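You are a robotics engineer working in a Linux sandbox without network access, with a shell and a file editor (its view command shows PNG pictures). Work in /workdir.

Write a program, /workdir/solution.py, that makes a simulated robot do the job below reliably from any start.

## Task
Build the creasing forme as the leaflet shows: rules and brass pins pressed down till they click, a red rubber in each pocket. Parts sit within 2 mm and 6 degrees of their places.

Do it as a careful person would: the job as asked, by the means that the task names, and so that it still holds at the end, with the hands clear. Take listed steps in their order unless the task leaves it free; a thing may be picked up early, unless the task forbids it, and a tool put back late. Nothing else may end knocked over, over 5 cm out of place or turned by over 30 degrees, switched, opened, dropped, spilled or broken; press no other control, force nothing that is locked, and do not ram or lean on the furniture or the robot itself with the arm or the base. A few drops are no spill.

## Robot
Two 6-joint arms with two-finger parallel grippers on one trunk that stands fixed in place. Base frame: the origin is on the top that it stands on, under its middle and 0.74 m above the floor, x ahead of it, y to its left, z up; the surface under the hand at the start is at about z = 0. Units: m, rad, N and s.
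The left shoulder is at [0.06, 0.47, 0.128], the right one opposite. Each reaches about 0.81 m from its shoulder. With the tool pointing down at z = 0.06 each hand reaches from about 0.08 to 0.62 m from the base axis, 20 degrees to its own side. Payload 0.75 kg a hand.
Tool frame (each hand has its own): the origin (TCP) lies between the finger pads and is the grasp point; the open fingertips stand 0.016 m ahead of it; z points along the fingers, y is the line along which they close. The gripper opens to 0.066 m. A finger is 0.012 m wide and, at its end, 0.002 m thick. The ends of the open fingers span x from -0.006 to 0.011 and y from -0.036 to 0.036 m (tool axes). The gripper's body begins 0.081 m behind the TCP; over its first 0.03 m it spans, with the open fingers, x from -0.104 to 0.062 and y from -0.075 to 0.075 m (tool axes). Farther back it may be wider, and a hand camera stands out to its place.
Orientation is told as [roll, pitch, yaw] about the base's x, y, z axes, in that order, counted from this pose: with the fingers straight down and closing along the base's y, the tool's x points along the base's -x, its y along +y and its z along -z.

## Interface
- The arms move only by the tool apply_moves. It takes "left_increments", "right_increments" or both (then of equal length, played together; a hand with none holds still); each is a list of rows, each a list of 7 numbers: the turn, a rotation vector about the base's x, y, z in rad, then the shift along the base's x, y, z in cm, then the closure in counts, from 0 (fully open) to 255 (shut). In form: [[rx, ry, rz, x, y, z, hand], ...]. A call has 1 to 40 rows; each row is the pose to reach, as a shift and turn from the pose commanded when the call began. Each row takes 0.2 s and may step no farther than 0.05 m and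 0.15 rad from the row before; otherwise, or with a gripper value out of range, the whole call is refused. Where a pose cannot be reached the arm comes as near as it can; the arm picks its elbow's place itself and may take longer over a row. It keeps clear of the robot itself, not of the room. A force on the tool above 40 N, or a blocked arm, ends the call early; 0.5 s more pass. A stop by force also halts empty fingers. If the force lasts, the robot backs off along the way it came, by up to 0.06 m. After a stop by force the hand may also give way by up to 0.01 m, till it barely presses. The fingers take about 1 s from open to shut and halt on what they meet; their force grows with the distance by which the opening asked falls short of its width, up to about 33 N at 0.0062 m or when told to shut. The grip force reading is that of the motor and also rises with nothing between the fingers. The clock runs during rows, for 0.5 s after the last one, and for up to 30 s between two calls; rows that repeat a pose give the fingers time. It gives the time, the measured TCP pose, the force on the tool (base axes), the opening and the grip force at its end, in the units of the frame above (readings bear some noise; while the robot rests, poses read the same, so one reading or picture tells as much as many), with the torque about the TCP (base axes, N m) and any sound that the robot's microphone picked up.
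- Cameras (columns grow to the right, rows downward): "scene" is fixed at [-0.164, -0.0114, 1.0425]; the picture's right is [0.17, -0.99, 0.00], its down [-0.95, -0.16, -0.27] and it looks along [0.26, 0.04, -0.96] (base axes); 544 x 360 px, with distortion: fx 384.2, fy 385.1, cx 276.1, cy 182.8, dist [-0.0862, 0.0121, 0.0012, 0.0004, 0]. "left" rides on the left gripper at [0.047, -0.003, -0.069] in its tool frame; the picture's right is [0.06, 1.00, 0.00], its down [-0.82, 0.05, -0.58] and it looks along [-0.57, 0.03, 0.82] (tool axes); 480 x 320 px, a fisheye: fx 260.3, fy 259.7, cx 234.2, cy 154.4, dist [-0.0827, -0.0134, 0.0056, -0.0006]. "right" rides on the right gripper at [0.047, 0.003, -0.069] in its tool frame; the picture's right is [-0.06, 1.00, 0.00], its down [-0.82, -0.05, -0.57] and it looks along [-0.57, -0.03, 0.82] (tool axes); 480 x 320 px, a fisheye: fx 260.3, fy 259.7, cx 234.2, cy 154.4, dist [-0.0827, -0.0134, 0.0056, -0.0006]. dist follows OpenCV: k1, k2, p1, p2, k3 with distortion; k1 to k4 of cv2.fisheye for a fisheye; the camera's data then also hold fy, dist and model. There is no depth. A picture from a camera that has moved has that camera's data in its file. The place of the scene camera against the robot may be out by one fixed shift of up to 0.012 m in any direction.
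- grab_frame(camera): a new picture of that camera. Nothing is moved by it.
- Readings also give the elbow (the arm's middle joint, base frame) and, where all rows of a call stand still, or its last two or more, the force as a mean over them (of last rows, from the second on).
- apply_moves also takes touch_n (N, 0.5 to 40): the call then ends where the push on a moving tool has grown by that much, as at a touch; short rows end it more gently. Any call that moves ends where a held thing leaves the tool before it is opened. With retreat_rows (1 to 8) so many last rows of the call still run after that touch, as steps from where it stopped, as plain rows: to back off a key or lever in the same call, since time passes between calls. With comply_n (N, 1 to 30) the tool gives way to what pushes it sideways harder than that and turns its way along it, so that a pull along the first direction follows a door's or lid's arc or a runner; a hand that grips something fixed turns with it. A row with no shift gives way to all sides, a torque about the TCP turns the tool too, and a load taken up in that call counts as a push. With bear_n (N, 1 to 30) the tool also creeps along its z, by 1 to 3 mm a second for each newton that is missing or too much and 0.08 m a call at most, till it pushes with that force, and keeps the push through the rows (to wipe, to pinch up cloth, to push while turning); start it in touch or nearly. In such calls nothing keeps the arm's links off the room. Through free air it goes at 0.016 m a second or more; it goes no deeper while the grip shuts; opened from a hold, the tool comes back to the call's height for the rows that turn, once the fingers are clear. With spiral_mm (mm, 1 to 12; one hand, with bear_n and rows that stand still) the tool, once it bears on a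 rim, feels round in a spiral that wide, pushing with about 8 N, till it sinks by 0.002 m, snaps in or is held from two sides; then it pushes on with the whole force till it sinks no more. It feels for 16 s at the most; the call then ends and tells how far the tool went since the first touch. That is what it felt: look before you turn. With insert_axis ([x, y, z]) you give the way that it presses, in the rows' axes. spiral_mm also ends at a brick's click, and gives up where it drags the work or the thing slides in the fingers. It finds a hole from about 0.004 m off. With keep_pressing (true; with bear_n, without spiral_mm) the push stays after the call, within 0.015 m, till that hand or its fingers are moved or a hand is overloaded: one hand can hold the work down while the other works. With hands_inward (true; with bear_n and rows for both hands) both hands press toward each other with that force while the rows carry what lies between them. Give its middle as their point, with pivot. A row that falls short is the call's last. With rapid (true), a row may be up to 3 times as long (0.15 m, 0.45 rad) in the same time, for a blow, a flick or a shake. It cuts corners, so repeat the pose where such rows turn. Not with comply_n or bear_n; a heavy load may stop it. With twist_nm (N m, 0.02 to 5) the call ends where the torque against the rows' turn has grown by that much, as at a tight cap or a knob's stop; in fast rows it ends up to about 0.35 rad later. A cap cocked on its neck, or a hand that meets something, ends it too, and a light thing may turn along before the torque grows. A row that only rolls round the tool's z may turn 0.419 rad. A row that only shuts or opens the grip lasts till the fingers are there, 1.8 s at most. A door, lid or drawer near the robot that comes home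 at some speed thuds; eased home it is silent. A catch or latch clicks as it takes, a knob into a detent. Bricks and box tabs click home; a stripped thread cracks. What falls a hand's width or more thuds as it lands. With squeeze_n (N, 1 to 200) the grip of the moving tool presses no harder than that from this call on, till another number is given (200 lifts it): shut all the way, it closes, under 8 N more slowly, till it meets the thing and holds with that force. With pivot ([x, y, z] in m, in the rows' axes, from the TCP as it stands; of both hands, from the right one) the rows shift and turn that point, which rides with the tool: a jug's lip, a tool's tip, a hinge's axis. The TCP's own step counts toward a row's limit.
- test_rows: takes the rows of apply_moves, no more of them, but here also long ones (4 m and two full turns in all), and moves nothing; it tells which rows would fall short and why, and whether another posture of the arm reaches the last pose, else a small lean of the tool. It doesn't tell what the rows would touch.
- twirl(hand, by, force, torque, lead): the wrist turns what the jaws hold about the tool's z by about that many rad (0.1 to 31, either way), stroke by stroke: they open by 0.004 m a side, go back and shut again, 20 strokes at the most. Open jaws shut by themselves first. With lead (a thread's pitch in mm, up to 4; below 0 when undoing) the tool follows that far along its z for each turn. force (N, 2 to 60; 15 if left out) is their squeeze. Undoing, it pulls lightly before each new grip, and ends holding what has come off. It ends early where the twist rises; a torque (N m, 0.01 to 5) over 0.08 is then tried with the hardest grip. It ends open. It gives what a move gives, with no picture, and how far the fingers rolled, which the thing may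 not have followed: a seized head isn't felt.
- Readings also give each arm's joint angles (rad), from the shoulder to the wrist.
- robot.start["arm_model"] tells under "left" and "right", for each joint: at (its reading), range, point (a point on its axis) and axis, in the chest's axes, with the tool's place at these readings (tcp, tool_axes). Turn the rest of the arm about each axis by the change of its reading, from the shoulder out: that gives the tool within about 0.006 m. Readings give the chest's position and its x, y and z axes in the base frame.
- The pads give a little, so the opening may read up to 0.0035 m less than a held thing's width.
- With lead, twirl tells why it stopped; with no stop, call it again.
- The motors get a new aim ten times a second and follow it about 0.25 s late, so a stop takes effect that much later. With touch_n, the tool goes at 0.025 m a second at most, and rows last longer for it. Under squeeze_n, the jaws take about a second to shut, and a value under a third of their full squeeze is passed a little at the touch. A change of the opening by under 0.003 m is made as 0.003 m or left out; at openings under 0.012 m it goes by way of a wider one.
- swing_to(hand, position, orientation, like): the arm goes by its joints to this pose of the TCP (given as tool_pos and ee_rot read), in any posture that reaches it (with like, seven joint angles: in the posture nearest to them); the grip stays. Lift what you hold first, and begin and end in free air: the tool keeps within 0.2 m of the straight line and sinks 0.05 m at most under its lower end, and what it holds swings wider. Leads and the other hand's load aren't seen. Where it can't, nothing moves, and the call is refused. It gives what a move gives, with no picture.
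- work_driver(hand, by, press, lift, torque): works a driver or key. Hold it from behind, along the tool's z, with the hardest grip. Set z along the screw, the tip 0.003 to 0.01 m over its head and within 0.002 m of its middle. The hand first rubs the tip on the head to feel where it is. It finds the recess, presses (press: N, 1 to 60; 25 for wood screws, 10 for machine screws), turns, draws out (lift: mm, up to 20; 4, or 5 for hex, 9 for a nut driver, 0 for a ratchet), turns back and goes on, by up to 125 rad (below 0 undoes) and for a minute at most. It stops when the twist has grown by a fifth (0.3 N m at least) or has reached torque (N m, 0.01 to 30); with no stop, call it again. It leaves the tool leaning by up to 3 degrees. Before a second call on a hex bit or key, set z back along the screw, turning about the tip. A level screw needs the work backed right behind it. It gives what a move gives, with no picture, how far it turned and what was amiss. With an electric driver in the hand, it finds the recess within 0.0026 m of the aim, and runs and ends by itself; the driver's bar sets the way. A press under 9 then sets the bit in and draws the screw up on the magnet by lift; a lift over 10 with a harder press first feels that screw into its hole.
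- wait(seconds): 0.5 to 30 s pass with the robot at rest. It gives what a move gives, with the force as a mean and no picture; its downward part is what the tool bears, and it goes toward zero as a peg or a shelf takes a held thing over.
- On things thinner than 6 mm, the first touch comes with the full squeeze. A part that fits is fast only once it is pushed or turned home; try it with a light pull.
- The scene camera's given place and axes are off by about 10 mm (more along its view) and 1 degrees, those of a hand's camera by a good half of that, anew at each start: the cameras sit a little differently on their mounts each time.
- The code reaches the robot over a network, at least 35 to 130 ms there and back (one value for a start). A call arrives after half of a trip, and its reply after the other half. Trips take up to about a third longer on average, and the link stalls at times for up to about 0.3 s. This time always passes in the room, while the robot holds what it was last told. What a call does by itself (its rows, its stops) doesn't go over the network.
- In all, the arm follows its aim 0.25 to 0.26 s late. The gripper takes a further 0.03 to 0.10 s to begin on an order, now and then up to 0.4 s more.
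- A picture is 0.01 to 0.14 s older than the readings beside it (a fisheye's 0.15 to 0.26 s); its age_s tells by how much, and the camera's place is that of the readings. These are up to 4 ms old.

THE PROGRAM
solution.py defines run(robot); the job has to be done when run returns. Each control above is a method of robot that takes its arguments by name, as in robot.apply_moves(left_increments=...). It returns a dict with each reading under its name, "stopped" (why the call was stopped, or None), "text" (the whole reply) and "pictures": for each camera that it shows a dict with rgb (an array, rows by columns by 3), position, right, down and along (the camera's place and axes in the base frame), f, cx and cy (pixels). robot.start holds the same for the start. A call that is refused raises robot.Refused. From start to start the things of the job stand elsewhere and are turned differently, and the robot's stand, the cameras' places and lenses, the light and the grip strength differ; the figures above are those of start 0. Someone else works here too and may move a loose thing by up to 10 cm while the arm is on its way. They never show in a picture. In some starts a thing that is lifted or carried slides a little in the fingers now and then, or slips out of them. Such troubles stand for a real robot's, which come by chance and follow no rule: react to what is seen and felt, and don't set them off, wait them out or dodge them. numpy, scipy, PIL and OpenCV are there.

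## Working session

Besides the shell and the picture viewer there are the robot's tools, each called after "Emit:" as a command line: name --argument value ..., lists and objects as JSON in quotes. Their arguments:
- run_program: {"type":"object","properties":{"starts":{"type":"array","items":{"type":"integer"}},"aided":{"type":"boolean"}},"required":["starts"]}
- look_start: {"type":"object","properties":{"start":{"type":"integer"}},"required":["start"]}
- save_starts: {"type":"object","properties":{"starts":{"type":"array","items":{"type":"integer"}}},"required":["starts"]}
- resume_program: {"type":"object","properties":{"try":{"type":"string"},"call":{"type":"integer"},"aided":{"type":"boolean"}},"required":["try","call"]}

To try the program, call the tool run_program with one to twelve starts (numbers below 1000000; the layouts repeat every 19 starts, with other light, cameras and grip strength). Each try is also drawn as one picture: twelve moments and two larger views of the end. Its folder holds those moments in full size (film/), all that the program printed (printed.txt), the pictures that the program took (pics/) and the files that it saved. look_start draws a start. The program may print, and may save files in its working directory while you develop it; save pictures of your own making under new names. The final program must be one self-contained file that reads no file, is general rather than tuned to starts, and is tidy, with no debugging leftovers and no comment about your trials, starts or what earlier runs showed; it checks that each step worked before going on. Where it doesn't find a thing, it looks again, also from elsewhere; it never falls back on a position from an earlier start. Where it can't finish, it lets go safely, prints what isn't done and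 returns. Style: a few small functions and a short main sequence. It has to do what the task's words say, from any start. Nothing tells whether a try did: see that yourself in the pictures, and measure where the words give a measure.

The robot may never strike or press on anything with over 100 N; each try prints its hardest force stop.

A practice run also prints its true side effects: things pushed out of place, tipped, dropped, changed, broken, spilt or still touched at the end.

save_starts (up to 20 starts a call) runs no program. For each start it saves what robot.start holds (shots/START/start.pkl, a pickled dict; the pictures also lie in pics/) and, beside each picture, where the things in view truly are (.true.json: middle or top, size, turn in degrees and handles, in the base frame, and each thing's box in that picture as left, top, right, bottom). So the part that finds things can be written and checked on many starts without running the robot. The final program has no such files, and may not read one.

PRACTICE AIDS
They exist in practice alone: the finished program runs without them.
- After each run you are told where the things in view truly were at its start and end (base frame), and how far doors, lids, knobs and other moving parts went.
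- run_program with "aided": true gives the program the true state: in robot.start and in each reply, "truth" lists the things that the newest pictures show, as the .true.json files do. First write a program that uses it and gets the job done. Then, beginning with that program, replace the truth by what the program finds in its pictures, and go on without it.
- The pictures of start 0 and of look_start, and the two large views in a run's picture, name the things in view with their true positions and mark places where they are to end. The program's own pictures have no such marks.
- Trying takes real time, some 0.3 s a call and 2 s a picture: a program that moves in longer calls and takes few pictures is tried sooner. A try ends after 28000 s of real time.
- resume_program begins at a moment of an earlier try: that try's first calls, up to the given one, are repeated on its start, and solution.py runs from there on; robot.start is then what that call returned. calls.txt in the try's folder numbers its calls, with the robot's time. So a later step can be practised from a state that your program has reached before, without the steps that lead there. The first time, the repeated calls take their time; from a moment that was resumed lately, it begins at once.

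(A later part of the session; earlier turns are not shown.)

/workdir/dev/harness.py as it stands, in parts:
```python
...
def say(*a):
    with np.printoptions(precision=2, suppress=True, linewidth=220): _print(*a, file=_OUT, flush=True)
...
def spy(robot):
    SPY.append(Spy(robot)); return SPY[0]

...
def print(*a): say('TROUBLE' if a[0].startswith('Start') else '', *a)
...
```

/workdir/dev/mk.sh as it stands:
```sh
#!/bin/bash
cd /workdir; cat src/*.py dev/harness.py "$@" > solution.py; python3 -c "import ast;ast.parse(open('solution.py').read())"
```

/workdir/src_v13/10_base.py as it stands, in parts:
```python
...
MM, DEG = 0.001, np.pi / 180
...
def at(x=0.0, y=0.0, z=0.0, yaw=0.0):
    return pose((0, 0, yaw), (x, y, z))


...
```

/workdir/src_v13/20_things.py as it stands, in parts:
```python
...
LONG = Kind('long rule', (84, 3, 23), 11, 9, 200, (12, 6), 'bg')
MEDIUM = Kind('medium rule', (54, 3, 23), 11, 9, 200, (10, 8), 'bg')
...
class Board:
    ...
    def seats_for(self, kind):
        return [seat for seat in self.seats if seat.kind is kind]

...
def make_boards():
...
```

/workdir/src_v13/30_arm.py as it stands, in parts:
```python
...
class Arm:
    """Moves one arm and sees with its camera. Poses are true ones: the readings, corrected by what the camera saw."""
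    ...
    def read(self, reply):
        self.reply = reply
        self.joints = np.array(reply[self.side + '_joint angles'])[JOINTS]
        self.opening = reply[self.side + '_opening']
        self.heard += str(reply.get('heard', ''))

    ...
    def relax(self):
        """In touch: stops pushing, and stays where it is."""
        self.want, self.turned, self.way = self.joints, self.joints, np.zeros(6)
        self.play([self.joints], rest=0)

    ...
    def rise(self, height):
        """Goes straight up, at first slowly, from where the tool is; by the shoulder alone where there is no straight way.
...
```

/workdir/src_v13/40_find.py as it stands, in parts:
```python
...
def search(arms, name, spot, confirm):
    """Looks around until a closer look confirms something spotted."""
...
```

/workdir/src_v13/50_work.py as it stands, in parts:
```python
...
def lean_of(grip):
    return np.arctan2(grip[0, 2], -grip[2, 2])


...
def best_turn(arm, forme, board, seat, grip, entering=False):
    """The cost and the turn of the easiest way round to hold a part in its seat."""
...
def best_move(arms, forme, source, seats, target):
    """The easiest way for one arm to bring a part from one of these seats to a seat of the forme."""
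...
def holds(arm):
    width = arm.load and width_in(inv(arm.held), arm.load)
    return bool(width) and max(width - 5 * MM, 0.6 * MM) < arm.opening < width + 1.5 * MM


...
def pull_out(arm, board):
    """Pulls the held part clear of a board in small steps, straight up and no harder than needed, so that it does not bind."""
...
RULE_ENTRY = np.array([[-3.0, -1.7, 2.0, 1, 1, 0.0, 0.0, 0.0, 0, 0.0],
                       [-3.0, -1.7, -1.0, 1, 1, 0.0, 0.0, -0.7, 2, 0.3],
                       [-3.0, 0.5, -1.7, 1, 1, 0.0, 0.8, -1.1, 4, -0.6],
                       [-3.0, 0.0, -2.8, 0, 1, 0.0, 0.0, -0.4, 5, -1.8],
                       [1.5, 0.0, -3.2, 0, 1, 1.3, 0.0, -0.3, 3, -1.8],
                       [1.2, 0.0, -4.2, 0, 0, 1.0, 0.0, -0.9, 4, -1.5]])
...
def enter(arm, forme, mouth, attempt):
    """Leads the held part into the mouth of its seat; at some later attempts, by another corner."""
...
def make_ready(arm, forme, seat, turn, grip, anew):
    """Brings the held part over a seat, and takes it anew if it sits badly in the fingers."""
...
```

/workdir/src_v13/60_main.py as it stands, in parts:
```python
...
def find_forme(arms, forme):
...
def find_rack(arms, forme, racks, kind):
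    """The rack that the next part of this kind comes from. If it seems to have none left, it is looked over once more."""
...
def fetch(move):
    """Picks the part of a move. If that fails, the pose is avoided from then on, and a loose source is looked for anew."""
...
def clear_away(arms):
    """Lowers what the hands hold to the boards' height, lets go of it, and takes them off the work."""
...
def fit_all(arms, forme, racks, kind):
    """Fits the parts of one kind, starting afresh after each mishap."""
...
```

```bash
cd /workdir && cat > dev/att.py <<'E'
"""attempt statistics per seat"""
import glob,re,sys,collections
S=collections.defaultdict(list)
for run in sys.argv[1:]:
  for f in sorted(glob.glob(f'/workdir/runs/{run}_*/out.txt')):
    key=None; lay=int(f.split('start')[1].split('/')[0])%19
    for l in open(f):
        m=re.match(r"(.*) \[\('(\w+)', ([\d.]+), (\d+), array\(\[(.*)\]\)",l)
        if m: key=(m[1],m[5].replace(' ','').replace('.','')); cur=[lay,m[2][0],m[3],m[4],0]; S[key].append(cur)
        elif key and l.startswith('  enter'): cur[4]+=1
for k,v in sorted(S.items()):
    print(k,len(v),'mean %.2f'%(sum(x[4] for x in v)/len(v)),[':'.join(map(str,x)) for x in v if x[4]>2])
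E
python3 dev/att.py 047 048 051 054 | cut -c1-260
```

```text
('brass pin', '-85,-88') 97 mean 0.61 ['2:l:0.0:0:4', '1:l:1.0:10:3']
('brass pin', '100,-88') 55 mean 1.02 ['6:l:4.1:20:5']
('brass pin', '119,18') 62 mean 1.05 ['2:l:2.2:20:3', '5:r:6.3:35:3']
('long rule', '-100,0') 47 mean 1.15 []
('long rule', '-40,0') 47 mean 1.09 ['5:r:2.6:10:3']
('long rule', '0,0') 58 mean 1.12 ['17:l:0.0:0:3', '5:r:4.2:28:3']
('long rule', '60,0') 48 mean 1.35 ['6:l:0.4:0:3', '17:l:0.2:0:3', '8:l:0.4:0:3', '6:l:0.4:0:3']
('medium rule', '-70,47') 52 mean 2.48 ['3:l:1.9:0:3', '7:r:1.7:10:3', '9:r:1.5:10:4', '11:r:1.7:10:4', '18:r:1.8:10:6', '3:l:1.7:0:3', '5:l:4.6:28:7', '16:r:1.7:10:5', '6:r:1.8:10:5', '3:l:1.8:0:3', '13:l:2.5:20:3', '15:r:1.8:10:7', '16:r:1.6:10:4', '17:r:1.5
('medium rule', '-70,85') 52 mean 1.79 ['1:r:2.3:20:5', '6:r:2.2:20:3', '17:r:2.3:10:7', '6:r:2.1:10:5', '10:r:2.3:20:4', '16:r:2.4:20:3', '6:r:2.2:10:7', '17:r:1.8:10:7']
('medium rule', '30,-47') 55 mean 1.24 ['12:l:0.0:0:3', '10:r:2.5:20:5']
('medium rule', '30,-85') 48 mean 1.33 ['6:r:3.0:20:4', '12:l:0.6:0:3', '12:l:0.4:0:3', '17:r:3.8:20:4']
('rubber', '-20,0') 56 mean 0.93 []
('rubber', '-70,0') 48 mean 1.04 ['5:l:8.1:35:3']
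('rubber', '30,0') 57 mean 1.00 ['5:l:3.0:20:3']
('rubber', '80,0') 51 mean 1.00 []
('short rule', '-20,-47') 48 mean 1.60 ['2:r:0.0:0:7', '18:r:0.0:0:3', '1:r:0.1:0:5', '10:r:0.0:0:3', '13:l:1.7:10:3', '15:r:2.3:0:3', '1:r:0.1:0:3', '14:l:1.5:10:6']
('short rule', '-20,47') 47 mean 1.53 ['0:r:0.0:0:4', '12:l:2.6:0:3', '17:r:0.1:0:4', '13:l:1.0:10:4', '14:l:1.1:10:4', '17:r:0.4:0:3']
('short rule', '80,-47') 47 mean 1.11 ['5:l:2.4:10:3']
('short rule', '80,47') 56 mean 1.12 ['6:r:0.0:0:4']
```

```bash
cd /workdir && cat > dev/att2.py <<'E'
"""outcome of entries per seat, hand, way"""
import glob,re,sys,collections
S=collections.defaultdict(collections.Counter)
for run in sys.argv[1:]:
  for f in sorted(glob.glob(f'/workdir/runs/{run}_*/out.txt')):
    key=None; lay=int(f.split('start')[1].split('/')[0])%19; cur=None
    flip='F' if lay in (3,12,13,14) else 'far' if lay==5 else 'N'
    for l in open(f):
        m=re.match(r"(.*) \[\('(\w+)', ([\d.]+), (\d+), array\(\[(.*)\]\)",l)
        if m: key=(m[1][:3],m[5].replace(' ','').replace('.',''),flip,m[2][0]); cur=None
        elif 'GAVE UP' in l: key=None
        elif key and l.startswith('  enter'): cur=key+(l[l.index('['):l.index(']')+1].replace(' ',''),); n=0
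        elif cur and l.startswith('    stage'): n+=1
        elif cur and l.startswith('  failed'): S[cur]['slid' if 'slid' in l else 'nosink' if 'sink' in l else 'nodown' if 'down' in l else 'other']+=1; cur=None
        elif cur and l.startswith('  placed'): S[cur]['ok']+=1; cur=None
for k,v in sorted(S.items()):
    if k[0] in ('med','sho','lon') and sum(v.values())>=4: print(*k,'%.2f'%(v['ok']/sum(v.values())),dict(v))
E
python3 dev/att2.py 044 047 048 051 054
```

```text
lon -100,0 F r [-1-1] 0.94 {'nodown': 1, 'ok': 15}
lon -100,0 N l [-11] 0.88 {'ok': 37, 'slid': 2, 'nosink': 3}
lon -100,0 far r [-1-1] 0.70 {'ok': 7, 'slid': 2, 'nosink': 1}
lon -40,0 F r [-1-1] 0.82 {'ok': 14, 'slid': 3}
lon -40,0 N l [-11] 0.95 {'ok': 37, 'nosink': 2}
lon -40,0 far r [-1-1] 0.75 {'ok': 6, 'slid': 1, 'nodown': 1}
lon 0,0 F r [-1-1] 0.91 {'ok': 20, 'slid': 1, 'nosink': 1}
lon 0,0 N l [-11] 0.90 {'ok': 35, 'slid': 3, 'nosink': 1}
lon 0,0 far r [11] 0.86 {'ok': 12, 'slid': 1, 'nosink': 1}
lon 60,0 F l [-11] 1.00 {'ok': 5}
lon 60,0 F r [-1-1] 0.71 {'ok': 10, 'slid': 3, 'nosink': 1}
lon 60,0 N l [-11] 0.65 {'ok': 32, 'slid': 15, 'nosink': 2}
lon 60,0 N l [11] 1.00 {'ok': 5}
lon 60,0 far l [-11] 1.00 {'ok': 7}
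med -70,47 F l [-1-1] 0.47 {'ok': 7, 'nosink': 5, 'slid': 3}
med -70,47 F l [-11] 0.25 {'ok': 4, 'slid': 2, 'nosink': 10}
med -70,47 N l [-1-1] 0.80 {'ok': 4, 'slid': 1}
med -70,47 N r [-1-1] 0.25 {'ok': 3, 'slid': 8, 'nosink': 1}
med -70,47 N r [-11] 0.42 {'ok': 30, 'slid': 28, 'nosink': 12, 'nodown': 2}
med -70,47 N r [11] 0.60 {'ok': 3, 'slid': 2}
med -70,47 far l [-1-1] 0.36 {'slid': 7, 'ok': 5, 'nosink': 1, 'nodown': 1}
med -70,85 F l [-11] 0.75 {'nosink': 1, 'ok': 3}
med -70,85 F r [-11] 1.00 {'ok': 10}
med -70,85 N l [-1-1] 0.83 {'ok': 5, 'slid': 1}
med -70,85 N r [-1-1] 0.20 {'slid': 7, 'nosink': 1, 'ok': 2}
med -70,85 N r [-11] 0.43 {'ok': 30, 'nosink': 7, 'slid': 32, 'nodown': 1}
med -70,85 far l [-1-1] 0.78 {'slid': 1, 'ok': 7, 'nosink': 1}
med 30,-47 F l [-1-1] 0.83 {'ok': 24, 'nosink': 5}
med 30,-47 N r [-1-1] 0.22 {'nosink': 6, 'slid': 1, 'ok': 2}
med 30,-47 N r [-11] 0.92 {'ok': 35, 'nosink': 2, 'slid': 1}
med 30,-47 far l [-1-1] 0.88 {'ok': 7, 'nosink': 1}
med 30,-85 F l [-1-1] 0.68 {'ok': 13, 'slid': 6}
med 30,-85 N r [-1-1] 0.83 {'ok': 34, 'nosink': 3, 'nodown': 3, 'slid': 1}
med 30,-85 far l [11] 0.78 {'ok': 7, 'nosink': 1, 'slid': 1}
sho -20,-47 F l [-1-1] 0.50 {'ok': 10, 'slid': 5, 'nosink': 5}
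sho -20,-47 F r [-11] 1.00 {'ok': 4}
sho -20,-47 N r [-1-1] 0.19 {'slid': 5, 'ok': 5, 'nosink': 16, 'nodown': 1}
sho -20,-47 N r [-11] 0.96 {'ok': 24, 'nosink': 1}
sho -20,-47 N r [1-1] 0.67 {'nosink': 2, 'ok': 6, 'nodown': 1}
sho -20,-47 far r [-11] 0.78 {'ok': 7, 'nosink': 2}
sho -20,47 F l [-1-1] 0.68 {'ok': 13, 'nosink': 3, 'slid': 3}
sho -20,47 F l [-11] 0.33 {'nosink': 4, 'ok': 2}
sho -20,47 N r [-11] 0.76 {'ok': 35, 'nosink': 11}
sho -20,47 far l [-1-1] 0.64 {'nosink': 3, 'ok': 7, 'slid': 1}
sho 80,-47 F l [-1-1] 0.89 {'ok': 16, 'nosink': 2}
sho 80,-47 N r [-11] 0.97 {'ok': 36, 'nosink': 1}
sho 80,-47 far l [-1-1] 0.75 {'ok': 6, 'nosink': 2}
sho 80,47 F l [-1-1] 0.95 {'ok': 18, 'nosink': 1}
sho 80,47 N r [-11] 0.90 {'ok': 36, 'nosink': 4}
sho 80,47 far l [-1-1] 0.93 {'ok': 14, 'nosink': 1}
```

```bash
cd /workdir && cat > dev/entab.py <<'E'


BASE_ENTRY = RULE_ENTRY.copy()
def variant(name):
    E = BASE_ENTRY.copy()
    if name in 'BE': E[1:3, 7] -= 0.8
    if name == 'C': E[1:3, 7] -= 1.6
    if name in 'DE': E[2, 8] = 9
    RULE_ENTRY[:] = E

def run(robot):
    robot = spy(robot)
    arms = [Arm(robot, side) for side in ('left', 'right')]
    arms[0].other, arms[1].other = arms[::-1]
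    forme, racks = make_boards()
    find_forme(arms, forme)
    longs = forme.seats_for(LONG)
    for s in longs[:2]: s.full = s.fast = True
    fit_all(arms, forme, racks, LONG)
    for s in longs[:2]: s.full = s.fast = False
    rack = find_rack(arms, forme, racks, MEDIUM)
    seats = forme.seats_for(MEDIUM)[:2]
    move = best_move(arms, forme, rack, rack.seats_for(MEDIUM), seats[0])
    say('MOVE', move.arm.side, move.cost, np.degrees(lean_of(move.grip)))
    fetch(move); arm = move.arm
    pull_out(arm, rack)
    for n in range(45):
        name, seat = 'ABCDE'[n % 5], seats[n // 5 % 2]
        variant(name)
        turn = best_turn(arm, forme, forme, seat, move.grip, True)[1]
        try:
            arm.rise(30 * MM if n else 55 * MM)
            make_ready(arm, forme, seat, turn, move.grip, False)
            enter(arm, forme, seat.pose @ at(yaw=turn), 0)
            result = 'ok'
            arm.relax(); pull_out(arm, forme)
        except Trouble as t:
            result = str(t)[:24].replace(' ', '_')
        say('TRIAL', name, seats.index(seat), result)
        if not holds(arm): break
    say('END')
E
cat > dev/entr.py <<'E'
import glob,sys,collections
S=collections.defaultdict(collections.Counter)
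for f in sorted(glob.glob(f'/workdir/runs/{sys.argv[1]}_*/out.txt')):
    T=[l.split() for l in open(f) if l.startswith('TRIAL')]
    print(f.split('/')[3],[l.strip()[:30] for l in open(f) if l.startswith('MOVE')],''.join('.' if t[3]=='ok' else 's' if 'slid' in t[3] else 'n' if 'corner_does' in t[3] else 'x' for t in T))
    for t in T: S[t[1]][t[3]]+=1; S[t[1]+t[2]][t[3]]+=1
for k,v in sorted(S.items(),key=lambda kv:(len(kv[0]),kv[0])): print(k,'%.2f'%(v['ok']/sum(v.values())),dict(v))
E
dev/mk.sh dev/entab.py
```

```text
(no output)
```

Emit:
run_program --starts '[3806,3817,3816,3810,3815,3801,3803,3805]' --aided true

```text
start 3806: the program ran to its end; ended at 1559 s after 1682 calls; force stops 0; side effects: forme medium is still touched; picture: runs/055_start3806/film.png
truly, at the start (base frame, m): ejection rubber middle [0.067, -0.202, 0.009], turned -47.0 degrees; ejection rubber middle [0.097, -0.158, 0.009], turned -113.0 degrees; ejection rubber middle [0.093, -0.26, 0.009], turned -103.0 degrees; long creasing rule middle [0.222, 0.39, 0.022], turned -76.0 degrees; long creasing rule middle [0.231, 0.355, 0.022], turned -76.0 degrees; long creasing rule middle [0.239, 0.32, 0.022], turned -76.0 degrees; long creasing rule middle [0.248, 0.285, 0.022], turned -76.0 degrees; medium creasing rule middle [0.211, -0.226, 0.022], turned -105.0 degrees; medium creasing rule middle [0.245, -0.235, 0.022], turned -105.0 degrees; medium creasing rule middle [0.28, -0.245, 0.022], turned -105.0 degrees; medium creasing rule middle [0.315, -0.254, 0.022], turned -105.0 degrees; short creasing rule middle [0.191, -0.298, 0.022], turned -105.0 degrees; short creasing rule middle [0.226, -0.307, 0.022], turned -105.0 degrees; short creasing rule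 middle [0.261, -0.316, 0.022], turned -105.0 degrees; short creasing rule middle [0.296, -0.326, 0.022], turned -105.0 degrees; brass lay pin middle [0.149, 0.362, 0.022], turned -76.0 degrees
truly, at the end (base frame, m): ejection rubber middle [0.067, -0.202, 0.009], turned -47.0 degrees; ejection rubber middle [0.097, -0.158, 0.009], turned -113.0 degrees; ejection rubber middle [0.093, -0.26, 0.009], turned -103.0 degrees; long creasing rule middle [0.175, 0.05, 0.017], turned -90.0 degrees; long creasing rule middle [0.175, 0.11, 0.017], turned -90.0 degrees; long creasing rule middle [0.239, 0.32, 0.022], turned -76.0 degrees; long creasing rule middle [0.248, 0.285, 0.022], turned -76.0 degrees; medium creasing rule middle [0.212, -0.226, 0.022], turned -106.0 degrees; medium creasing rule middle [0.247, -0.236, 0.022], turned -105.0 degrees; medium creasing rule middle [0.261, 0.08, 0.036], turned -90.0 degrees; medium creasing rule middle [0.316, -0.255, 0.022], turned -106.0 degrees; short creasing rule middle [0.192, -0.297, 0.022], turned -106.0 degrees; short creasing rule middle [0.227, -0.307, 0.022], turned -106.0 degrees; short creasing rule middle [0.262, -0.317, 0.022], turned -106.0 degrees; short creasing rule middle [0.297, -0.326, 0.022], turned -106.0 degrees; brass lay pin middle [0.149, 0.362, 0.022], turned -76.0 degrees

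start 3817: the program ran to its end; ended at 1347 s after 1385 calls; force stops 0; side effects: forme medium is still touched; picture: runs/055_start3817/film.png
truly, at the start (base frame, m): ejection rubber middle [0.022, -0.178, 0.009], turned -93.0 degrees; ejection rubber middle [-0.001, -0.224, 0.009], turned -92.0 degrees; ejection rubber middle [0.041, -0.32, 0.009], turned -92.0 degrees; ejection rubber middle [0.127, -0.348, 0.009], turned -127.0 degrees; long creasing rule middle [0.116, 0.317, 0.022], turned -99.0 degrees; long creasing rule middle [0.111, 0.281, 0.022], turned -99.0 degrees; long creasing rule middle [0.105, 0.245, 0.022], turned -99.0 degrees; long creasing rule middle [0.1, 0.21, 0.022], turned -99.0 degrees; medium creasing rule middle [0.207, -0.252, 0.022], turned -63.0 degrees; medium creasing rule middle [0.239, -0.236, 0.022], turned -63.0 degrees; medium creasing rule middle [0.271, -0.219, 0.022], turned -63.0 degrees; medium creasing rule middle [0.303, -0.203, 0.022], turned -63.0 degrees; short creasing rule middle [0.24, -0.318, 0.022], turned -63.0 degrees; short creasing rule middle [0.272, -0.302, 0.022], turned -63.0 degrees; short creasing rule middle [0.304, -0.286, 0.022], turned -63.0 degrees; short creasing rule middle [0.336, -0.269, 0.022], turned -63.0 degrees
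truly, at the end (base frame, m): ejection rubber middle [0.022, -0.178, 0.009], turned -93.0 degrees; ejection rubber middle [-0.001, -0.224, 0.009], turned -92.0 degrees; ejection rubber middle [0.041, -0.32, 0.009], turned -92.0 degrees; ejection rubber middle [0.127, -0.348, 0.009], turned -127.0 degrees; long creasing rule middle [0.117, 0.317, 0.022], turned -99.0 degrees; long creasing rule middle [0.175, 0.05, 0.017], turned -90.0 degrees; long creasing rule middle [0.175, 0.11, 0.017], turned -90.0 degrees; long creasing rule middle [0.1, 0.21, 0.022], turned -99.0 degrees; medium creasing rule middle [0.251, 0.081, 0.033], turned -90.0 degrees; medium creasing rule middle [0.238, -0.236, 0.022], turned -63.0 degrees; medium creasing rule middle [0.27, -0.22, 0.022], turned -63.0 degrees; medium creasing rule middle [0.302, -0.204, 0.022], turned -63.0 degrees; short creasing rule middle [0.336, -0.27, 0.022], turned -63.0 degrees; leaflet middle [0.388, 0.099, 0.133], turned -89.0 degrees; long rule holder middle [0.087, 0.267, 0.009], turned -99.0 degrees; short rule holder middle [0.268, -0.257, 0.009], turned -63.0 degrees

start 3816: the program ran to its end; ended at 1511 s after 1668 calls; force stops 0; side effects: forme medium is still touched; picture: runs/055_start3816/film.png
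truly, at the start (base frame, m): ejection rubber middle [0.025, -0.092, 0.009], turned -86.0 degrees; ejection rubber middle [0.144, -0.305, 0.009], turned -129.0 degrees; ejection rubber middle [0.069, -0.227, 0.009], turned -96.0 degrees; ejection rubber middle [0.016, -0.252, 0.009], turned -101.0 degrees; long creasing rule middle [0.261, 0.37, 0.022], turned -54.0 degrees; long creasing rule middle [0.282, 0.341, 0.022], turned -54.0 degrees; long creasing rule middle [0.304, 0.312, 0.022], turned -54.0 degrees; long creasing rule middle [0.325, 0.283, 0.022], turned -54.0 degrees; medium creasing rule middle [0.215, -0.224, 0.022], turned -89.0 degrees; medium creasing rule middle [0.251, -0.224, 0.022], turned -89.0 degrees; medium creasing rule middle [0.287, -0.223, 0.022], turned -89.0 degrees; medium creasing rule middle [0.323, -0.223, 0.022], turned -89.0 degrees; short creasing rule middle [0.216, -0.298, 0.022], turned -89.0 degrees; short creasing rule middle [0.252, -0.298, 0.022], turned -89.0 degrees; short creasing rule middle [0.288, -0.297, 0.022], turned -89.0 degrees; short creasing rule middle [0.324, -0.297, 0.022], turned -89.0 degrees
truly, at the end (base frame, m): ejection rubber middle [0.025, -0.092, 0.009], turned -86.0 degrees; ejection rubber middle [0.144, -0.305, 0.009], turned -129.0 degrees; ejection rubber middle [0.069, -0.227, 0.009], turned -96.0 degrees; ejection rubber middle [0.016, -0.252, 0.009], turned -101.0 degrees; long creasing rule middle [0.175, 0.05, 0.017], turned -90.0 degrees; long creasing rule middle [0.175, 0.11, 0.017], turned -90.0 degrees; long creasing rule middle [0.304, 0.312, 0.022], turned -54.0 degrees; long creasing rule middle [0.325, 0.282, 0.022], turned -54.0 degrees; medium creasing rule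 middle [0.26, 0.082, 0.032], turned -90.0 degrees; medium creasing rule middle [0.252, -0.223, 0.022], turned -90.0 degrees; medium creasing rule middle [0.288, -0.223, 0.022], turned -90.0 degrees; medium creasing rule middle [0.324, -0.223, 0.022], turned -90.0 degrees; brass lay pin middle [0.205, 0.318, 0.022], turned -54.0 degrees; brass lay pin middle [0.231, 0.281, 0.022], turned -54.0 degrees; brass lay pin middle [0.257, 0.245, 0.022], turned -54.0 degrees; long rule holder middle [0.276, 0.313, 0.009], turned -54.0 degrees

start 3810: the program ran to its end; ended at 1719 s after 1699 calls; force stops 0; side effects: forme medium is still touched; picture: runs/055_start3810/film.png
truly, at the start (base frame, m): ejection rubber middle [0.01, -0.221, 0.009], turned -114.0 degrees; ejection rubber middle [0.142, -0.185, 0.009], turned -132.0 degrees; ejection rubber middle [0.043, -0.31, 0.009], turned -79.0 degrees; ejection rubber middle [0.122, -0.261, 0.009], turned -100.0 degrees; long creasing rule middle [0.218, 0.372, 0.022], turned -72.0 degrees; long creasing rule middle [0.229, 0.338, 0.022], turned -72.0 degrees; long creasing rule middle [0.24, 0.303, 0.022], turned -72.0 degrees; long creasing rule middle [0.251, 0.269, 0.022], turned -72.0 degrees; medium creasing rule middle [0.243, -0.26, 0.022], turned -100.0 degrees; medium creasing rule middle [0.279, -0.266, 0.022], turned -100.0 degrees; medium creasing rule middle [0.314, -0.272, 0.022], turned -100.0 degrees; medium creasing rule middle [0.35, -0.278, 0.022], turned -100.0 degrees; short creasing rule middle [0.231, -0.332, 0.022], turned -100.0 degrees; short creasing rule middle [0.266, -0.339, 0.022], turned -100.0 degrees; short creasing rule middle [0.302, -0.345, 0.022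], turned -100.0 degrees; short creasing rule middle [0.337, -0.351, 0.022], turned -100.0 degrees
truly, at the end (base frame, m): ejection rubber middle [0.01, -0.221, 0.009], turned -114.0 degrees; ejection rubber middle [0.142, -0.185, 0.009], turned -132.0 degrees; ejection rubber middle [0.043, -0.31, 0.009], turned -79.0 degrees; ejection rubber middle [0.122, -0.261, 0.009], turned -100.0 degrees; long creasing rule middle [0.175, 0.05, 0.017], turned -90.0 degrees; long creasing rule middle [0.175, 0.11, 0.017], turned -90.0 degrees; long creasing rule middle [0.241, 0.303, 0.022], turned -73.0 degrees; long creasing rule middle [0.252, 0.269, 0.022], turned -73.0 degrees; medium creasing rule middle [0.261, 0.082, 0.035], turned -91.0 degrees; medium creasing rule middle [0.278, -0.265, 0.022], turned -100.0 degrees; medium creasing rule middle [0.314, -0.272, 0.022], turned -100.0 degrees; medium creasing rule middle [0.349, -0.278, 0.022], turned -100.0 degrees; short creasing rule middle [0.23, -0.332, 0.022], turned -100.0 degrees; short creasing rule middle [0.266, -0.338, 0.022], turned -100.0 degrees; short creasing rule middle [0.301, -0.345, 0.022], turned -100.0 degrees; short creasing rule middle [0.336, -0.351, 0.022], turned -100.0 degrees

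start 3815: the program ran to its end; ended at 1584 s after 1716 calls; force stops 0; side effects: forme medium is still touched; picture: runs/055_start3815/film.png
truly, at the start (base frame, m): ejection rubber middle [0.082, -0.154, 0.009], turned -43.0 degrees; ejection rubber middle [0.044, -0.208, 0.009], turned -118.0 degrees; ejection rubber middle [0.042, -0.247, 0.009], turned -93.0 degrees; ejection rubber middle [0.126, -0.305, 0.009], turned -96.0 degrees; long creasing rule middle [0.307, 0.283, 0.022], turned -94.0 degrees; long creasing rule middle [0.305, 0.247, 0.022], turned -94.0 degrees; long creasing rule middle [0.302, 0.211, 0.022], turned -94.0 degrees; long creasing rule middle [0.299, 0.175, 0.022], turned -94.0 degrees; medium creasing rule middle [0.206, -0.204, 0.022], turned -78.0 degrees; medium creasing rule middle [0.241, -0.196, 0.022], turned -78.0 degrees; medium creasing rule middle [0.276, -0.189, 0.022], turned -78.0 degrees; medium creasing rule middle [0.311, -0.182, 0.022], turned -78.0 degrees; short creasing rule middle [0.221, -0.276, 0.022], turned -78.0 degrees; short creasing rule middle [0.256, -0.269, 0.022], turned -78.0 degrees; short creasing rule middle [0.291, -0.262, 0.022], turned -78.0 degrees; short creasing rule middle [0.326, -0.254, 0.022], turned -78.0 degrees
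truly, at the end (base frame, m): ejection rubber middle [0.082, -0.154, 0.009], turned -43.0 degrees; ejection rubber middle [0.044, -0.208, 0.009], turned -118.0 degrees; ejection rubber middle [0.042, -0.247, 0.009], turned -93.0 degrees; ejection rubber middle [0.126, -0.305, 0.009], turned -96.0 degrees; long creasing rule middle [0.307, 0.283, 0.022], turned -94.0 degrees; long creasing rule middle [0.305, 0.247, 0.022], turned -94.0 degrees; long creasing rule middle [0.175, 0.11, 0.017], turned 90.0 degrees; long creasing rule middle [0.175, 0.05, 0.017], turned 90.0 degrees; medium creasing rule middle [0.205, -0.203, 0.022], turned -78.0 degrees; medium creasing rule middle [0.24, -0.196, 0.022], turned -78.0 degrees; medium creasing rule middle [0.26, 0.081, 0.031], turned -90.0 degrees; medium creasing rule middle [0.31, -0.181, 0.022], turned -78.0 degrees; short creasing rule middle [0.22, -0.276, 0.022], turned -78.0 degrees; short creasing rule middle [0.255, -0.268, 0.022], turned -78.0 degrees; short creasing rule middle [0.326, -0.253, 0.022], turned -78.0 degrees; brass lay pin middle [0.23, 0.28, 0.022], turned -94.0 degrees

start 3801: the program ran to its end; ended at 1412 s after 1511 calls; force stops 0; side effects: forme medium is still touched; picture: runs/055_start3801/film.png
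truly, at the start (base frame, m): ejection rubber middle [0.032, -0.115, 0.009], turned -63.0 degrees; ejection rubber middle [0.002, -0.272, 0.009], turned -66.0 degrees; ejection rubber middle [0.073, -0.222, 0.009], turned -53.0 degrees; ejection rubber middle [0.061, -0.329, 0.009], turned -67.0 degrees; long creasing rule middle [0.202, 0.383, 0.022], turned -54.0 degrees; long creasing rule middle [0.223, 0.354, 0.022], turned -54.0 degrees; long creasing rule middle [0.244, 0.325, 0.022], turned -54.0 degrees; long creasing rule middle [0.266, 0.296, 0.022], turned -54.0 degrees; medium creasing rule middle [0.176, -0.31, 0.022], turned -68.0 degrees; medium creasing rule middle [0.209, -0.297, 0.022], turned -68.0 degrees; medium creasing rule middle [0.242, -0.283, 0.022], turned -68.0 degrees; medium creasing rule middle [0.276, -0.27, 0.022], turned -68.0 degrees; short creasing rule middle [0.204, -0.379, 0.022], turned -68.0 degrees; short creasing rule middle [0.237, -0.365, 0.022], turned -68.0 degrees; short creasing rule middle [0.27, -0.352, 0.022], turned -68.0 degrees; short creasing rule middle [0.304, -0.338, 0.022], turned -68.0 degrees
truly, at the end (base frame, m): ejection rubber middle [0.032, -0.115, 0.009], turned -63.0 degrees; ejection rubber middle [0.002, -0.272, 0.009], turned -66.0 degrees; ejection rubber middle [0.073, -0.222, 0.009], turned -53.0 degrees; ejection rubber middle [0.061, -0.329, 0.009], turned -67.0 degrees; long creasing rule middle [0.202, 0.383, 0.022], turned -54.0 degrees; long creasing rule middle [0.175, 0.05, 0.017], turned -90.0 degrees; long creasing rule middle [0.175, 0.11, 0.017], turned -90.0 degrees; long creasing rule middle [0.265, 0.296, 0.022], turned -54.0 degrees; medium creasing rule middle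 [0.251, 0.082, 0.033], turned -90.0 degrees; medium creasing rule middle [0.209, -0.296, 0.022], turned -68.0 degrees; medium creasing rule middle [0.242, -0.283, 0.022], turned -68.0 degrees; medium creasing rule middle [0.276, -0.269, 0.022], turned -68.0 degrees; short creasing rule middle [0.203, -0.378, 0.022], turned -68.0 degrees; brass lay pin middle [0.171, 0.294, 0.022], turned -54.0 degrees; brass lay pin middle [0.198, 0.258, 0.022], turned -54.0 degrees; long rule holder middle [0.216, 0.326, 0.009], turned -54.0 degrees

start 3803: the program ran to its end; ended at 1533 s after 1652 calls; force stops 0; side effects: forme medium is still touched; picture: runs/055_start3803/film.png
truly, at the start (base frame, m): ejection rubber middle [0.346, 0.154, 0.009], turned 109.0 degrees; ejection rubber middle [0.243, 0.319, 0.009], turned 96.0 degrees; ejection rubber middle [0.293, 0.278, 0.009], turned 122.0 degrees; ejection rubber middle [0.185, 0.473, 0.009], turned 59.0 degrees; long creasing rule middle [0.105, -0.283, 0.022], turned 58.0 degrees; long creasing rule middle [0.125, -0.252, 0.022], turned 58.0 degrees; long creasing rule middle [0.144, -0.222, 0.022], turned 58.0 degrees; long creasing rule middle [0.163, -0.192, 0.022], turned 58.0 degrees; medium creasing rule middle [0.095, 0.236, 0.022], turned 85.0 degrees; medium creasing rule middle [0.059, 0.239, 0.022], turned 85.0 degrees; medium creasing rule middle [0.023, 0.243, 0.022], turned 85.0 degrees; medium creasing rule middle [-0.013, 0.246, 0.022], turned 85.0 degrees; short creasing rule middle [0.101, 0.31, 0.022], turned 85.0 degrees; short creasing rule middle [0.066, 0.313, 0.022], turned 85.0 degrees; short creasing rule middle [0.03, 0.316, 0.022], turned 85.0 degrees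; short creasing rule middle [-0.006, 0.32, 0.022], turned 85.0 degrees
truly, at the end (base frame, m): ejection rubber middle [0.346, 0.154, 0.009], turned 109.0 degrees; ejection rubber middle [0.243, 0.319, 0.009], turned 96.0 degrees; ejection rubber middle [0.293, 0.278, 0.009], turned 122.0 degrees; ejection rubber middle [0.185, 0.473, 0.009], turned 59.0 degrees; long creasing rule middle [0.175, 0.0, 0.017], turned -90.0 degrees; long creasing rule middle [0.175, -0.06, 0.017], turned -90.0 degrees; long creasing rule middle [0.143, -0.222, 0.022], turned 57.0 degrees; long creasing rule middle [0.163, -0.192, 0.022], turned 57.0 degrees; medium creasing rule middle [0.089, -0.031, 0.033], turned 90.0 degrees; medium creasing rule middle [0.059, 0.239, 0.022], turned 85.0 degrees; medium creasing rule middle [0.023, 0.243, 0.022], turned 85.0 degrees; medium creasing rule middle [-0.013, 0.246, 0.022], turned 85.0 degrees; short creasing rule middle [0.101, 0.31, 0.022], turned 85.0 degrees; short creasing rule middle [0.066, 0.313, 0.022], turned 85.0 degrees; short creasing rule middle [0.03, 0.316, 0.022], turned 85.0 degrees; short creasing rule middle [-0.006, 0.32, 0.022], turned 85.0 degrees

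start 3805: the program ran to its end; ended at 1498 s after 1632 calls; force stops 0; side effects: forme medium is still touched; picture: runs/055_start3805/film.png
truly, at the start (base frame, m): ejection rubber middle [0.562, 0.158, 0.009], turned 129.0 degrees; ejection rubber middle [0.562, 0.217, 0.009], turned 102.0 degrees; ejection rubber middle [0.598, 0.274, 0.009], turned 126.0 degrees; ejection rubber middle [0.541, 0.373, 0.009], turned 103.0 degrees; long creasing rule middle [0.36, -0.373, 0.022], turned 72.0 degrees; long creasing rule middle [0.371, -0.338, 0.022], turned 72.0 degrees; long creasing rule middle [0.382, -0.304, 0.022], turned 72.0 degrees; long creasing rule middle [0.393, -0.27, 0.022], turned 72.0 degrees; medium creasing rule middle [0.455, 0.27, 0.022], turned 89.0 degrees; medium creasing rule middle [0.419, 0.27, 0.022], turned 89.0 degrees; medium creasing rule middle [0.383, 0.271, 0.022], turned 89.0 degrees; medium creasing rule middle [0.347, 0.272, 0.022], turned 89.0 degrees; short creasing rule middle [0.457, 0.344, 0.022], turned 89.0 degrees; short creasing rule middle [0.421, 0.344, 0.022], turned 89.0 degrees; short creasing rule middle [0.385, 0.345, 0.022], turned 89.0 degrees; short creasing rule middle [0.349, 0.346, 0.022], turned 89.0 degrees
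truly, at the end (base frame, m): ejection rubber middle [0.562, 0.158, 0.009], turned 129.0 degrees; ejection rubber middle [0.562, 0.217, 0.009], turned 102.0 degrees; ejection rubber middle [0.598, 0.274, 0.009], turned 126.0 degrees; ejection rubber middle [0.541, 0.373, 0.009], turned 103.0 degrees; long creasing rule middle [0.425, -0.05, 0.017], turned 90.0 degrees; long creasing rule middle [0.425, -0.11, 0.017], turned 90.0 degrees; long creasing rule middle [0.382, -0.304, 0.022], turned 73.0 degrees; long creasing rule middle [0.393, -0.269, 0.022], turned 73.0 degrees; medium creasing rule middle [0.342, -0.082, 0.033], turned 90.0 degrees; medium creasing rule middle [0.419, 0.27, 0.022], turned 89.0 degrees; medium creasing rule middle [0.383, 0.271, 0.022], turned 89.0 degrees; medium creasing rule middle [0.347, 0.272, 0.022], turned 89.0 degrees; short creasing rule middle [0.457, 0.343, 0.022], turned 89.0 degrees; short creasing rule middle [0.421, 0.344, 0.022], turned 89.0 degrees; short creasing rule middle [0.385, 0.345, 0.022], turned 89.0 degrees; short creasing rule middle [0.349, 0.346, 0.022], turned 89.0 degrees
```

```bash
cd /workdir && python3 dev/entr.py 055
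```

```text
055_start3801 ['MOVE right 2.3299261380959764 '] s..ss.....s....s........sn....ss.sss.....n..s
055_start3803 ['MOVE left 6.049684892816329 7.'] ....snsn....n..n.snn.x...nnnn......n.n.n.....
055_start3805 ['MOVE left 3.5513702935648563 2'] s...n.n........n........nn.n...n.n....n..nns.
055_start3806 ['MOVE right 2.242540832166331 2'] s.n.......ss.ss.n...ss.s....nn..s...n...s....
055_start3810 ['MOVE right 2.243712109220102 2'] .n..s.......nss.....s....ss...s...nss..s.s...
055_start3815 ['MOVE right 2.2695338825273494 '] .....n..sn..s.......s..n.......n....n....s...
055_start3816 ['MOVE right 2.366482035970582 2'] .n.......n.....s...n...ns.nn..s.s.s.....sss..
055_start3817 ['MOVE right 2.27653642733912 10'] sn.sn.n.s.snnsnns..sssssssssssss.ss..nsss..ss
A 0.54 {'the_corner_slid_over_the': 24, 'ok': 39, 'the_corner_does_not_sink': 9}
B 0.60 {'ok': 43, 'the_corner_slid_over_the': 13, 'the_corner_does_not_sink': 15, 'the_arm_fell_short': 1}
C 0.75 {'ok': 54, 'the_corner_does_not_sink': 11, 'the_corner_slid_over_the': 7}
D 0.69 {'the_corner_slid_over_the': 15, 'ok': 50, 'the_corner_does_not_sink': 7}
E 0.61 {'the_corner_slid_over_the': 17, 'ok': 44, 'the_corner_does_not_sink': 11}
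A0 0.55 {'the_corner_slid_over_the': 18, 'ok': 22}
A1 0.53 {'ok': 17, 'the_corner_slid_over_the': 6, 'the_corner_does_not_sink': 9}
B0 0.57 {'ok': 23, 'the_corner_slid_over_the': 8, 'the_corner_does_not_sink': 8, 'the_arm_fell_short': 1}
B1 0.62 {'ok': 20, 'the_corner_slid_over_the': 5, 'the_corner_does_not_sink': 7}
C0 0.75 {'ok': 30, 'the_corner_does_not_sink': 5, 'the_corner_slid_over_the': 5}
C1 0.75 {'ok': 24, 'the_corner_does_not_sink': 6, 'the_corner_slid_over_the': 2}
D0 0.65 {'the_corner_slid_over_the': 11, 'ok': 26, 'the_corner_does_not_sink': 3}
D1 0.75 {'ok': 24, 'the_corner_does_not_sink': 4, 'the_corner_slid_over_the': 4}
E0 0.55 {'the_corner_slid_over_the': 13, 'ok': 22, 'the_corner_does_not_sink': 5}
E1 0.69 {'ok': 22, 'the_corner_does_not_sink': 6, 'the_corner_slid_over_the': 4}
```

```bash
cd /workdir && cat > dev/entd.py <<'E'
import glob,sys,re
import numpy as np
def trials(run):
  for f in sorted(glob.glob(f'/workdir/runs/{run}_*/out.txt')):
    st=[]
    for l in open(f):
        if l.startswith('  enter'): st=[]; way=l[l.index('['):l.index(']')+1].replace(' ','')
        if l.startswith('    stage'):
            v=[float(x) for x in l[l.index('[')+1:l.index(']')].split()]; low=float(l.split('low')[1].split()[0])
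            m=re.search(r't(\d+) \[([\d.]+), ',l); st.append((*v,low,int(m[1]) if m else -1,float(m[2])*1000 if m else 0))
        if l.startswith('TRIAL'):
            t=l.split(); yield f.split('start')[1][:4],t[1],t[2],way,'ok' if t[3]=='ok' else 'slid' if 'slid' in t[3] else 'nos',st
if __name__=='__main__':
  for s,v,seat,way,r,st in trials(sys.argv[1]):
    if eval(sys.argv[2]): print(s,v,seat,way,r,' | '.join('%.1f %.1f %.1f l%.1f t%d z%d'%x for x in st)[:200])
E
python3 dev/entd.py 055 "v=='C' and r!='ok'"; echo; python3 dev/entd.py 055 "s=='3817' and v in 'AD'" | head -12;  echo; python3 dev/entd.py 055 "v=='C' and r=='ok'" | awk 'NR%7==0'
```

```text
3803 C 1 [-11] nos -4.2 -1.6 -1.6 l0.0 t12 z17 | -2.6 -0.1 -4.8 l0.0 t11 z14 | -1.6 -0.2 -5.0 l-1.0 t11 z13 | -2.5 -0.1 -4.4 l-2.2 t4 z14 | 1.1 -0.2 -1.6 l-2.2 t10 z15 | 1.1 -0.3 -1.5 l-1.3 t10 z15
3803 C 0 [-11] nos -4.4 -1.5 -1.0 l0.0 t12 z17 | -2.4 -0.1 -4.0 l0.0 t12 z14 | -4.6 0.1 -4.9 l0.0 t5 z13 | -3.7 -0.1 -4.7 l-1.1 t5 z13 | -0.6 -0.1 -5.0 l-1.1 t5 z13 | -0.3 0.0 -3.6 l-2.3 t5 z14 | 0.6 0.0 -1.4 l-2.3 t1 z
3803 C 1 [-11] slid -2.5 -1.1 -1.1 l0.0 t12 z17 | -2.4 -0.2 -4.7 l0.0 t10 z15 | -1.7 -0.0 -6.5 l0.0 t1 z13 | -1.6 -0.2 -5.2 l-2.5 t1 z14 | -0.6 -0.2 -2.8 l-2.5 t6 z15 | 3.8 0.7 0.5 l-2.5 t1 z17
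3803 C 1 [-11] nos -1.5 -1.8 -0.7 l0.0 t12 z17 | -3.0 0.8 -1.6 l0.0 t12 z16 | -3.9 0.2 -3.8 l0.0 t4 z14 | 0.1 -0.3 -3.5 l0.0 t8 z14 | 2.8 0.9 1.3 l0.0 t3 z17
3803 C 1 [-11] nos -3.0 -0.4 -2.9 l0.0 t12 z14 | -2.5 -0.0 -3.7 l0.0 t12 z13 | -3.0 0.2 -4.3 l0.0 t6 z13 | -0.1 -0.2 -3.7 l0.0 t9 z13 | 2.3 1.2 1.0 l0.0 t2 z17
3805 C 1 [-1-1] nos -2.8 -1.9 -0.2 l0.0 t12 z17 | -3.2 -1.4 -0.7 l0.0 t12 z17 | -3.8 0.1 -1.4 l0.0 t5 z16 | -3.9 0.5 -1.5 l1.1 t5 z16
3805 C 0 [-1-1] nos -3.3 -2.2 -0.1 l0.0 t13 z17 | -3.7 -1.4 -0.9 l0.0 t13 z17 | -4.1 -3.1 -0.9 l0.0 t6 z17 | -5.6 -2.6 -1.2 l1.6 t6 z17
3806 C 0 [-11] nos -1.8 -1.0 -0.4 l0.0 t14 z17 | -0.7 0.7 -0.7 l0.0 t14 z16 | -4.0 0.8 -1.5 l0.0 t7 z17 | -4.2 0.9 -1.7 l1.0 t5 z17
3806 C 0 [-11] slid -1.5 -1.2 -0.1 l0.0 t14 z17 | -3.3 6.6 -0.1 l0.0 t14 z17
3810 C 0 [-11] nos -3.1 -0.9 -3.4 l0.0 t10 z17 | -3.0 -0.4 -3.7 l0.0 t10 z17 | -4.0 0.1 -3.7 l0.0 t3 z17 | 2.7 -2.2 -3.9 l0.0 t1 z17 | 2.6 -5.2 0.1 l0.0 t5 z17
3815 C 0 [-11] slid -1.9 -1.5 -0.4 l0.0 t14 z17 | -1.2 1.0 -0.4 l0.0 t14 z17 | -1.5 1.2 -0.3 l0.9 t15 z17 | -4.4 4.5 -0.8 l1.9 t8 z17
3816 C 1 [-11] nos -2.7 -1.8 -1.6 l0.0 t11 z17 | -1.6 -0.0 -3.4 l0.0 t11 z15 | -2.0 0.2 -2.7 l0.0 t5 z16 | -0.8 -0.0 -2.0 l0.0 t6 z16 | 0.1 -0.0 -1.4 l0.0 t1 z16
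3816 C 0 [-11] slid -2.0 -1.0 -0.6 l0.0 t14 z17 | -1.6 5.0 -0.2 l0.0 t14 z17
3816 C 0 [-11] slid -3.4 -0.5 -0.2 l0.0 t14 z17 | -4.7 5.1 -0.2 l0.0 t14 z17
3817 C 0 [-11] nos -2.8 -1.1 -0.3 l0.0 t14 z17 | -2.5 0.5 -0.9 l0.0 t14 z16 | -3.3 1.5 -0.1 l0.0 t9 z17 | -4.4 1.0 -1.0 l2.4 t7 z17
3817 C 0 [-11] slid -2.4 -1.4 -0.4 l0.0 t14 z17 | -2.8 1.1 -0.3 l0.0 t14 z17 | -5.2 7.8 -0.3 l1.0 t13 z17
3817 C 1 [-11] slid -2.9 -1.5 -0.3 l0.0 t14 z17 | -3.5 1.1 -0.3 l0.0 t14 z17 | -4.2 3.9 -0.3 l1.0 t14 z17
3817 C 1 [-11] nos -2.7 -1.2 -0.4 l0.0 t14 z17 | -0.7 0.2 -2.1 l0.0 t14 z15 | -2.7 2.3 -0.1 l0.0 t9 z17 | -4.6 1.4 -0.9 l2.4 t7 z17

3817 A 0 [-11] slid -2.1 -2.4 -0.1 l0.0 t14 z17 | -4.1 7.8 -0.2 l0.0 t13 z17
3817 D 0 [-11] slid -2.5 -2.2 0.1 l0.0 t14 z17 | -3.3 0.8 -0.5 l0.0 t15 z16 | -5.3 6.9 -0.1 l0.8 t14 z17
3817 A 1 [-11] ok -2.5 -0.5 -1.8 l0.0 t13 z15 | -1.8 0.3 -1.9 l0.0 t14 z15 | -1.2 0.2 -6.7 l0.0 t9 z10 | -1.2 0.2 -3.1 l-2.5 t8 z14 | 0.4 0.1 -2.1 l-2.5 t10 z14 | 1.1 0.1 -1.6 l-2.5 t5 z14
3817 D 1 [-11] slid -2.8 -0.9 -0.2 l0.0 t14 z17 | -4.2 4.2 -0.0 l0.0 t14 z17
3817 A 0 [-11] slid -2.9 -1.9 -0.2 l0.0 t14 z17 | -3.8 0.8 -0.5 l0.0 t14 z17 | -4.2 2.9 -0.2 l0.8 t14 z17 | -5.2 4.5 -0.2 l1.9 t10 z17
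3817 D 0 [-11] slid -3.4 -1.5 2.5 l0.0 t14 z20 | -3.4 -0.8 -0.4 l2.5 t14 z17 | -4.5 0.9 -0.5 l2.5 t14 z17 | -5.0 8.9 -0.2 l2.5 t13 z17
3817 A 1 [-11] nos -2.7 -1.8 -0.2 l0.0 t14 z17 | -3.3 0.8 -0.6 l0.0 t14 z16 | -3.9 2.2 -0.2 l0.0 t9 z17 | -4.8 1.9 -1.0 l2.3 t7 z17
3817 D 1 [-11] ok -4.3 -1.5 -1.0 l0.0 t12 z17 | -3.4 0.0 -2.8 l0.0 t12 z15 | -2.8 -0.1 -4.9 l0.0 t7 z13 | -2.9 -0.1 -5.3 l-1.1 t6 z12 | -0.5 -0.1 -2.8 l-2.5 t6 z15 | 0.1 0.1 -2.0 l-2.5 t0 z15
3817 A 0 [-11] slid -2.6 -1.4 0.1 l0.0 t13 z17 | -4.9 7.7 -0.3 l0.0 t13 z17
3817 D 0 [-11] slid -3.5 -1.8 -0.3 l0.0 t14 z17 | -5.4 5.8 -0.3 l0.0 t14 z17
3817 A 1 [-11] slid -2.9 -1.5 -0.3 l0.0 t14 z17 | -2.5 1.3 -0.2 l0.0 t14 z17 | -3.3 4.3 -0.2 l1.1 t14 z17
3817 D 1 [-11] slid -2.6 -1.7 -0.3 l0.0 t13 z17 | -3.7 3.6 -0.2 l0.0 t14 z17

3801 C 0 [-11] ok -1.2 -0.6 -3.8 l0.0 t12 z13 | -1.1 -0.3 -3.9 l0.0 t12 z13 | -3.1 0.1 -2.9 l0.0 t8 z14 | -0.6 -0.2 -3.1 l0.0 t8 z14 | 0.1 -0.2 -2.6 l0.0 t2 z14
3805 C 0 [-1-1] ok -1.8 -0.4 -3.7 l0.0 t12 z13 | -1.9 -0.2 -3.9 l0.0 t12 z13 | -2.5 0.0 -4.3 l0.0 t7 z13 | -0.8 0.1 -4.2 l0.0 t8 z12 | -0.3 0.1 -4.2 l0.0 t2 z12
3806 C 1 [-11] ok -2.1 -1.8 -0.5 l0.0 t12 z17 | -2.3 0.1 -2.4 l0.0 t11 z16 | -2.3 -0.7 -0.0 l0.0 t6 z18 | -3.7 -0.2 -3.4 l2.5 t4 z15 | -1.5 -0.2 -2.8 l2.5 t5 z15 | -0.7 -0.3 -2.4 l2.5 t0 z15
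3810 C 0 [-11] ok -2.4 -0.5 -3.3 l0.0 t12 z14 | -2.2 -0.2 -3.8 l0.0 t12 z13 | -3.7 -0.1 -4.0 l0.0 t8 z13 | -0.7 -0.2 -3.3 l0.0 t8 z13 | -0.2 -0.0 -3.1 l0.0 t2 z13
3810 C 0 [-11] ok -0.7 -0.4 -2.8 l0.0 t14 z14 | -0.7 -0.1 -2.8 l0.0 t14 z14 | -2.9 0.1 -8.6 l0.0 t9 z9 | -2.1 0.1 -6.8 l-2.5 t9 z10 | -0.6 0.2 -6.8 l-2.5 t9 z9 | -0.7 0.1 -7.3 l-2.5 t10 z9 | 1.5 0.1 -5.0 l-2.5 t8 z9
3815 C 1 [-11] ok -2.5 -1.4 -0.3 l0.0 t13 z17 | -2.9 0.3 -1.8 l0.0 t13 z16 | -3.7 0.3 -2.3 l0.0 t7 z15 | -0.2 -0.2 -1.7 l0.0 t7 z15 | -0.2 -0.1 -2.6 l0.8 t7 z14 | 0.1 -0.3 -3.0 l0.8 t1 z14
3816 C 1 [-11] ok -3.3 -2.3 -1.2 l0.0 t12 z17 | -2.9 0.2 -2.7 l0.0 t12 z16 | -2.3 0.2 -2.7 l0.0 t6 z16 | -0.9 -0.3 -2.2 l0.0 t7 z15 | -0.0 -0.3 -2.1 l0.0 t1 z15
```

```bash
cd /workdir && python3 - <<'E'
s=open('dev/entab.py').read()
s=s.replace("""    if name in 'BE': E[1:3, 7] -= 0.8
    if name == 'C': E[1:3, 7] -= 1.6
    if name in 'DE': E[2, 8] = 9
""","""    E[1:3, 7] -= dict(A=0, F=3.0, G=1.6, H=3.0, I=1.8)[name]
    if name in 'GHI': E[2, 8] = 8
    if name in 'HI': E[3, 7] -= 1.2
""").replace("'ABCDE'[n % 5], seats[n // 5 % 2]","'AFGHI'[n % 5], seats[n // 5 % 3]").replace("forme.seats_for(MEDIUM)[:2]","[forme.seats_for(MEDIUM)[k] for k in (0, 1, 3)]").replace("range(45)","range(60)")
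s=s.replace("        turn = best_turn(arm, forme, forme, seat, move.grip, True)[1]\n","        cost, turn = best_turn(arm, forme, forme, seat, move.grip, True)\n        if cost > 7: continue\n")
s=s.replace("    say('END')","    say('END')\n    clear_away(arms)")
open('dev/entab.py','w').write(s)
E
dev/mk.sh dev/entab.py
```

```text
(no output)
```

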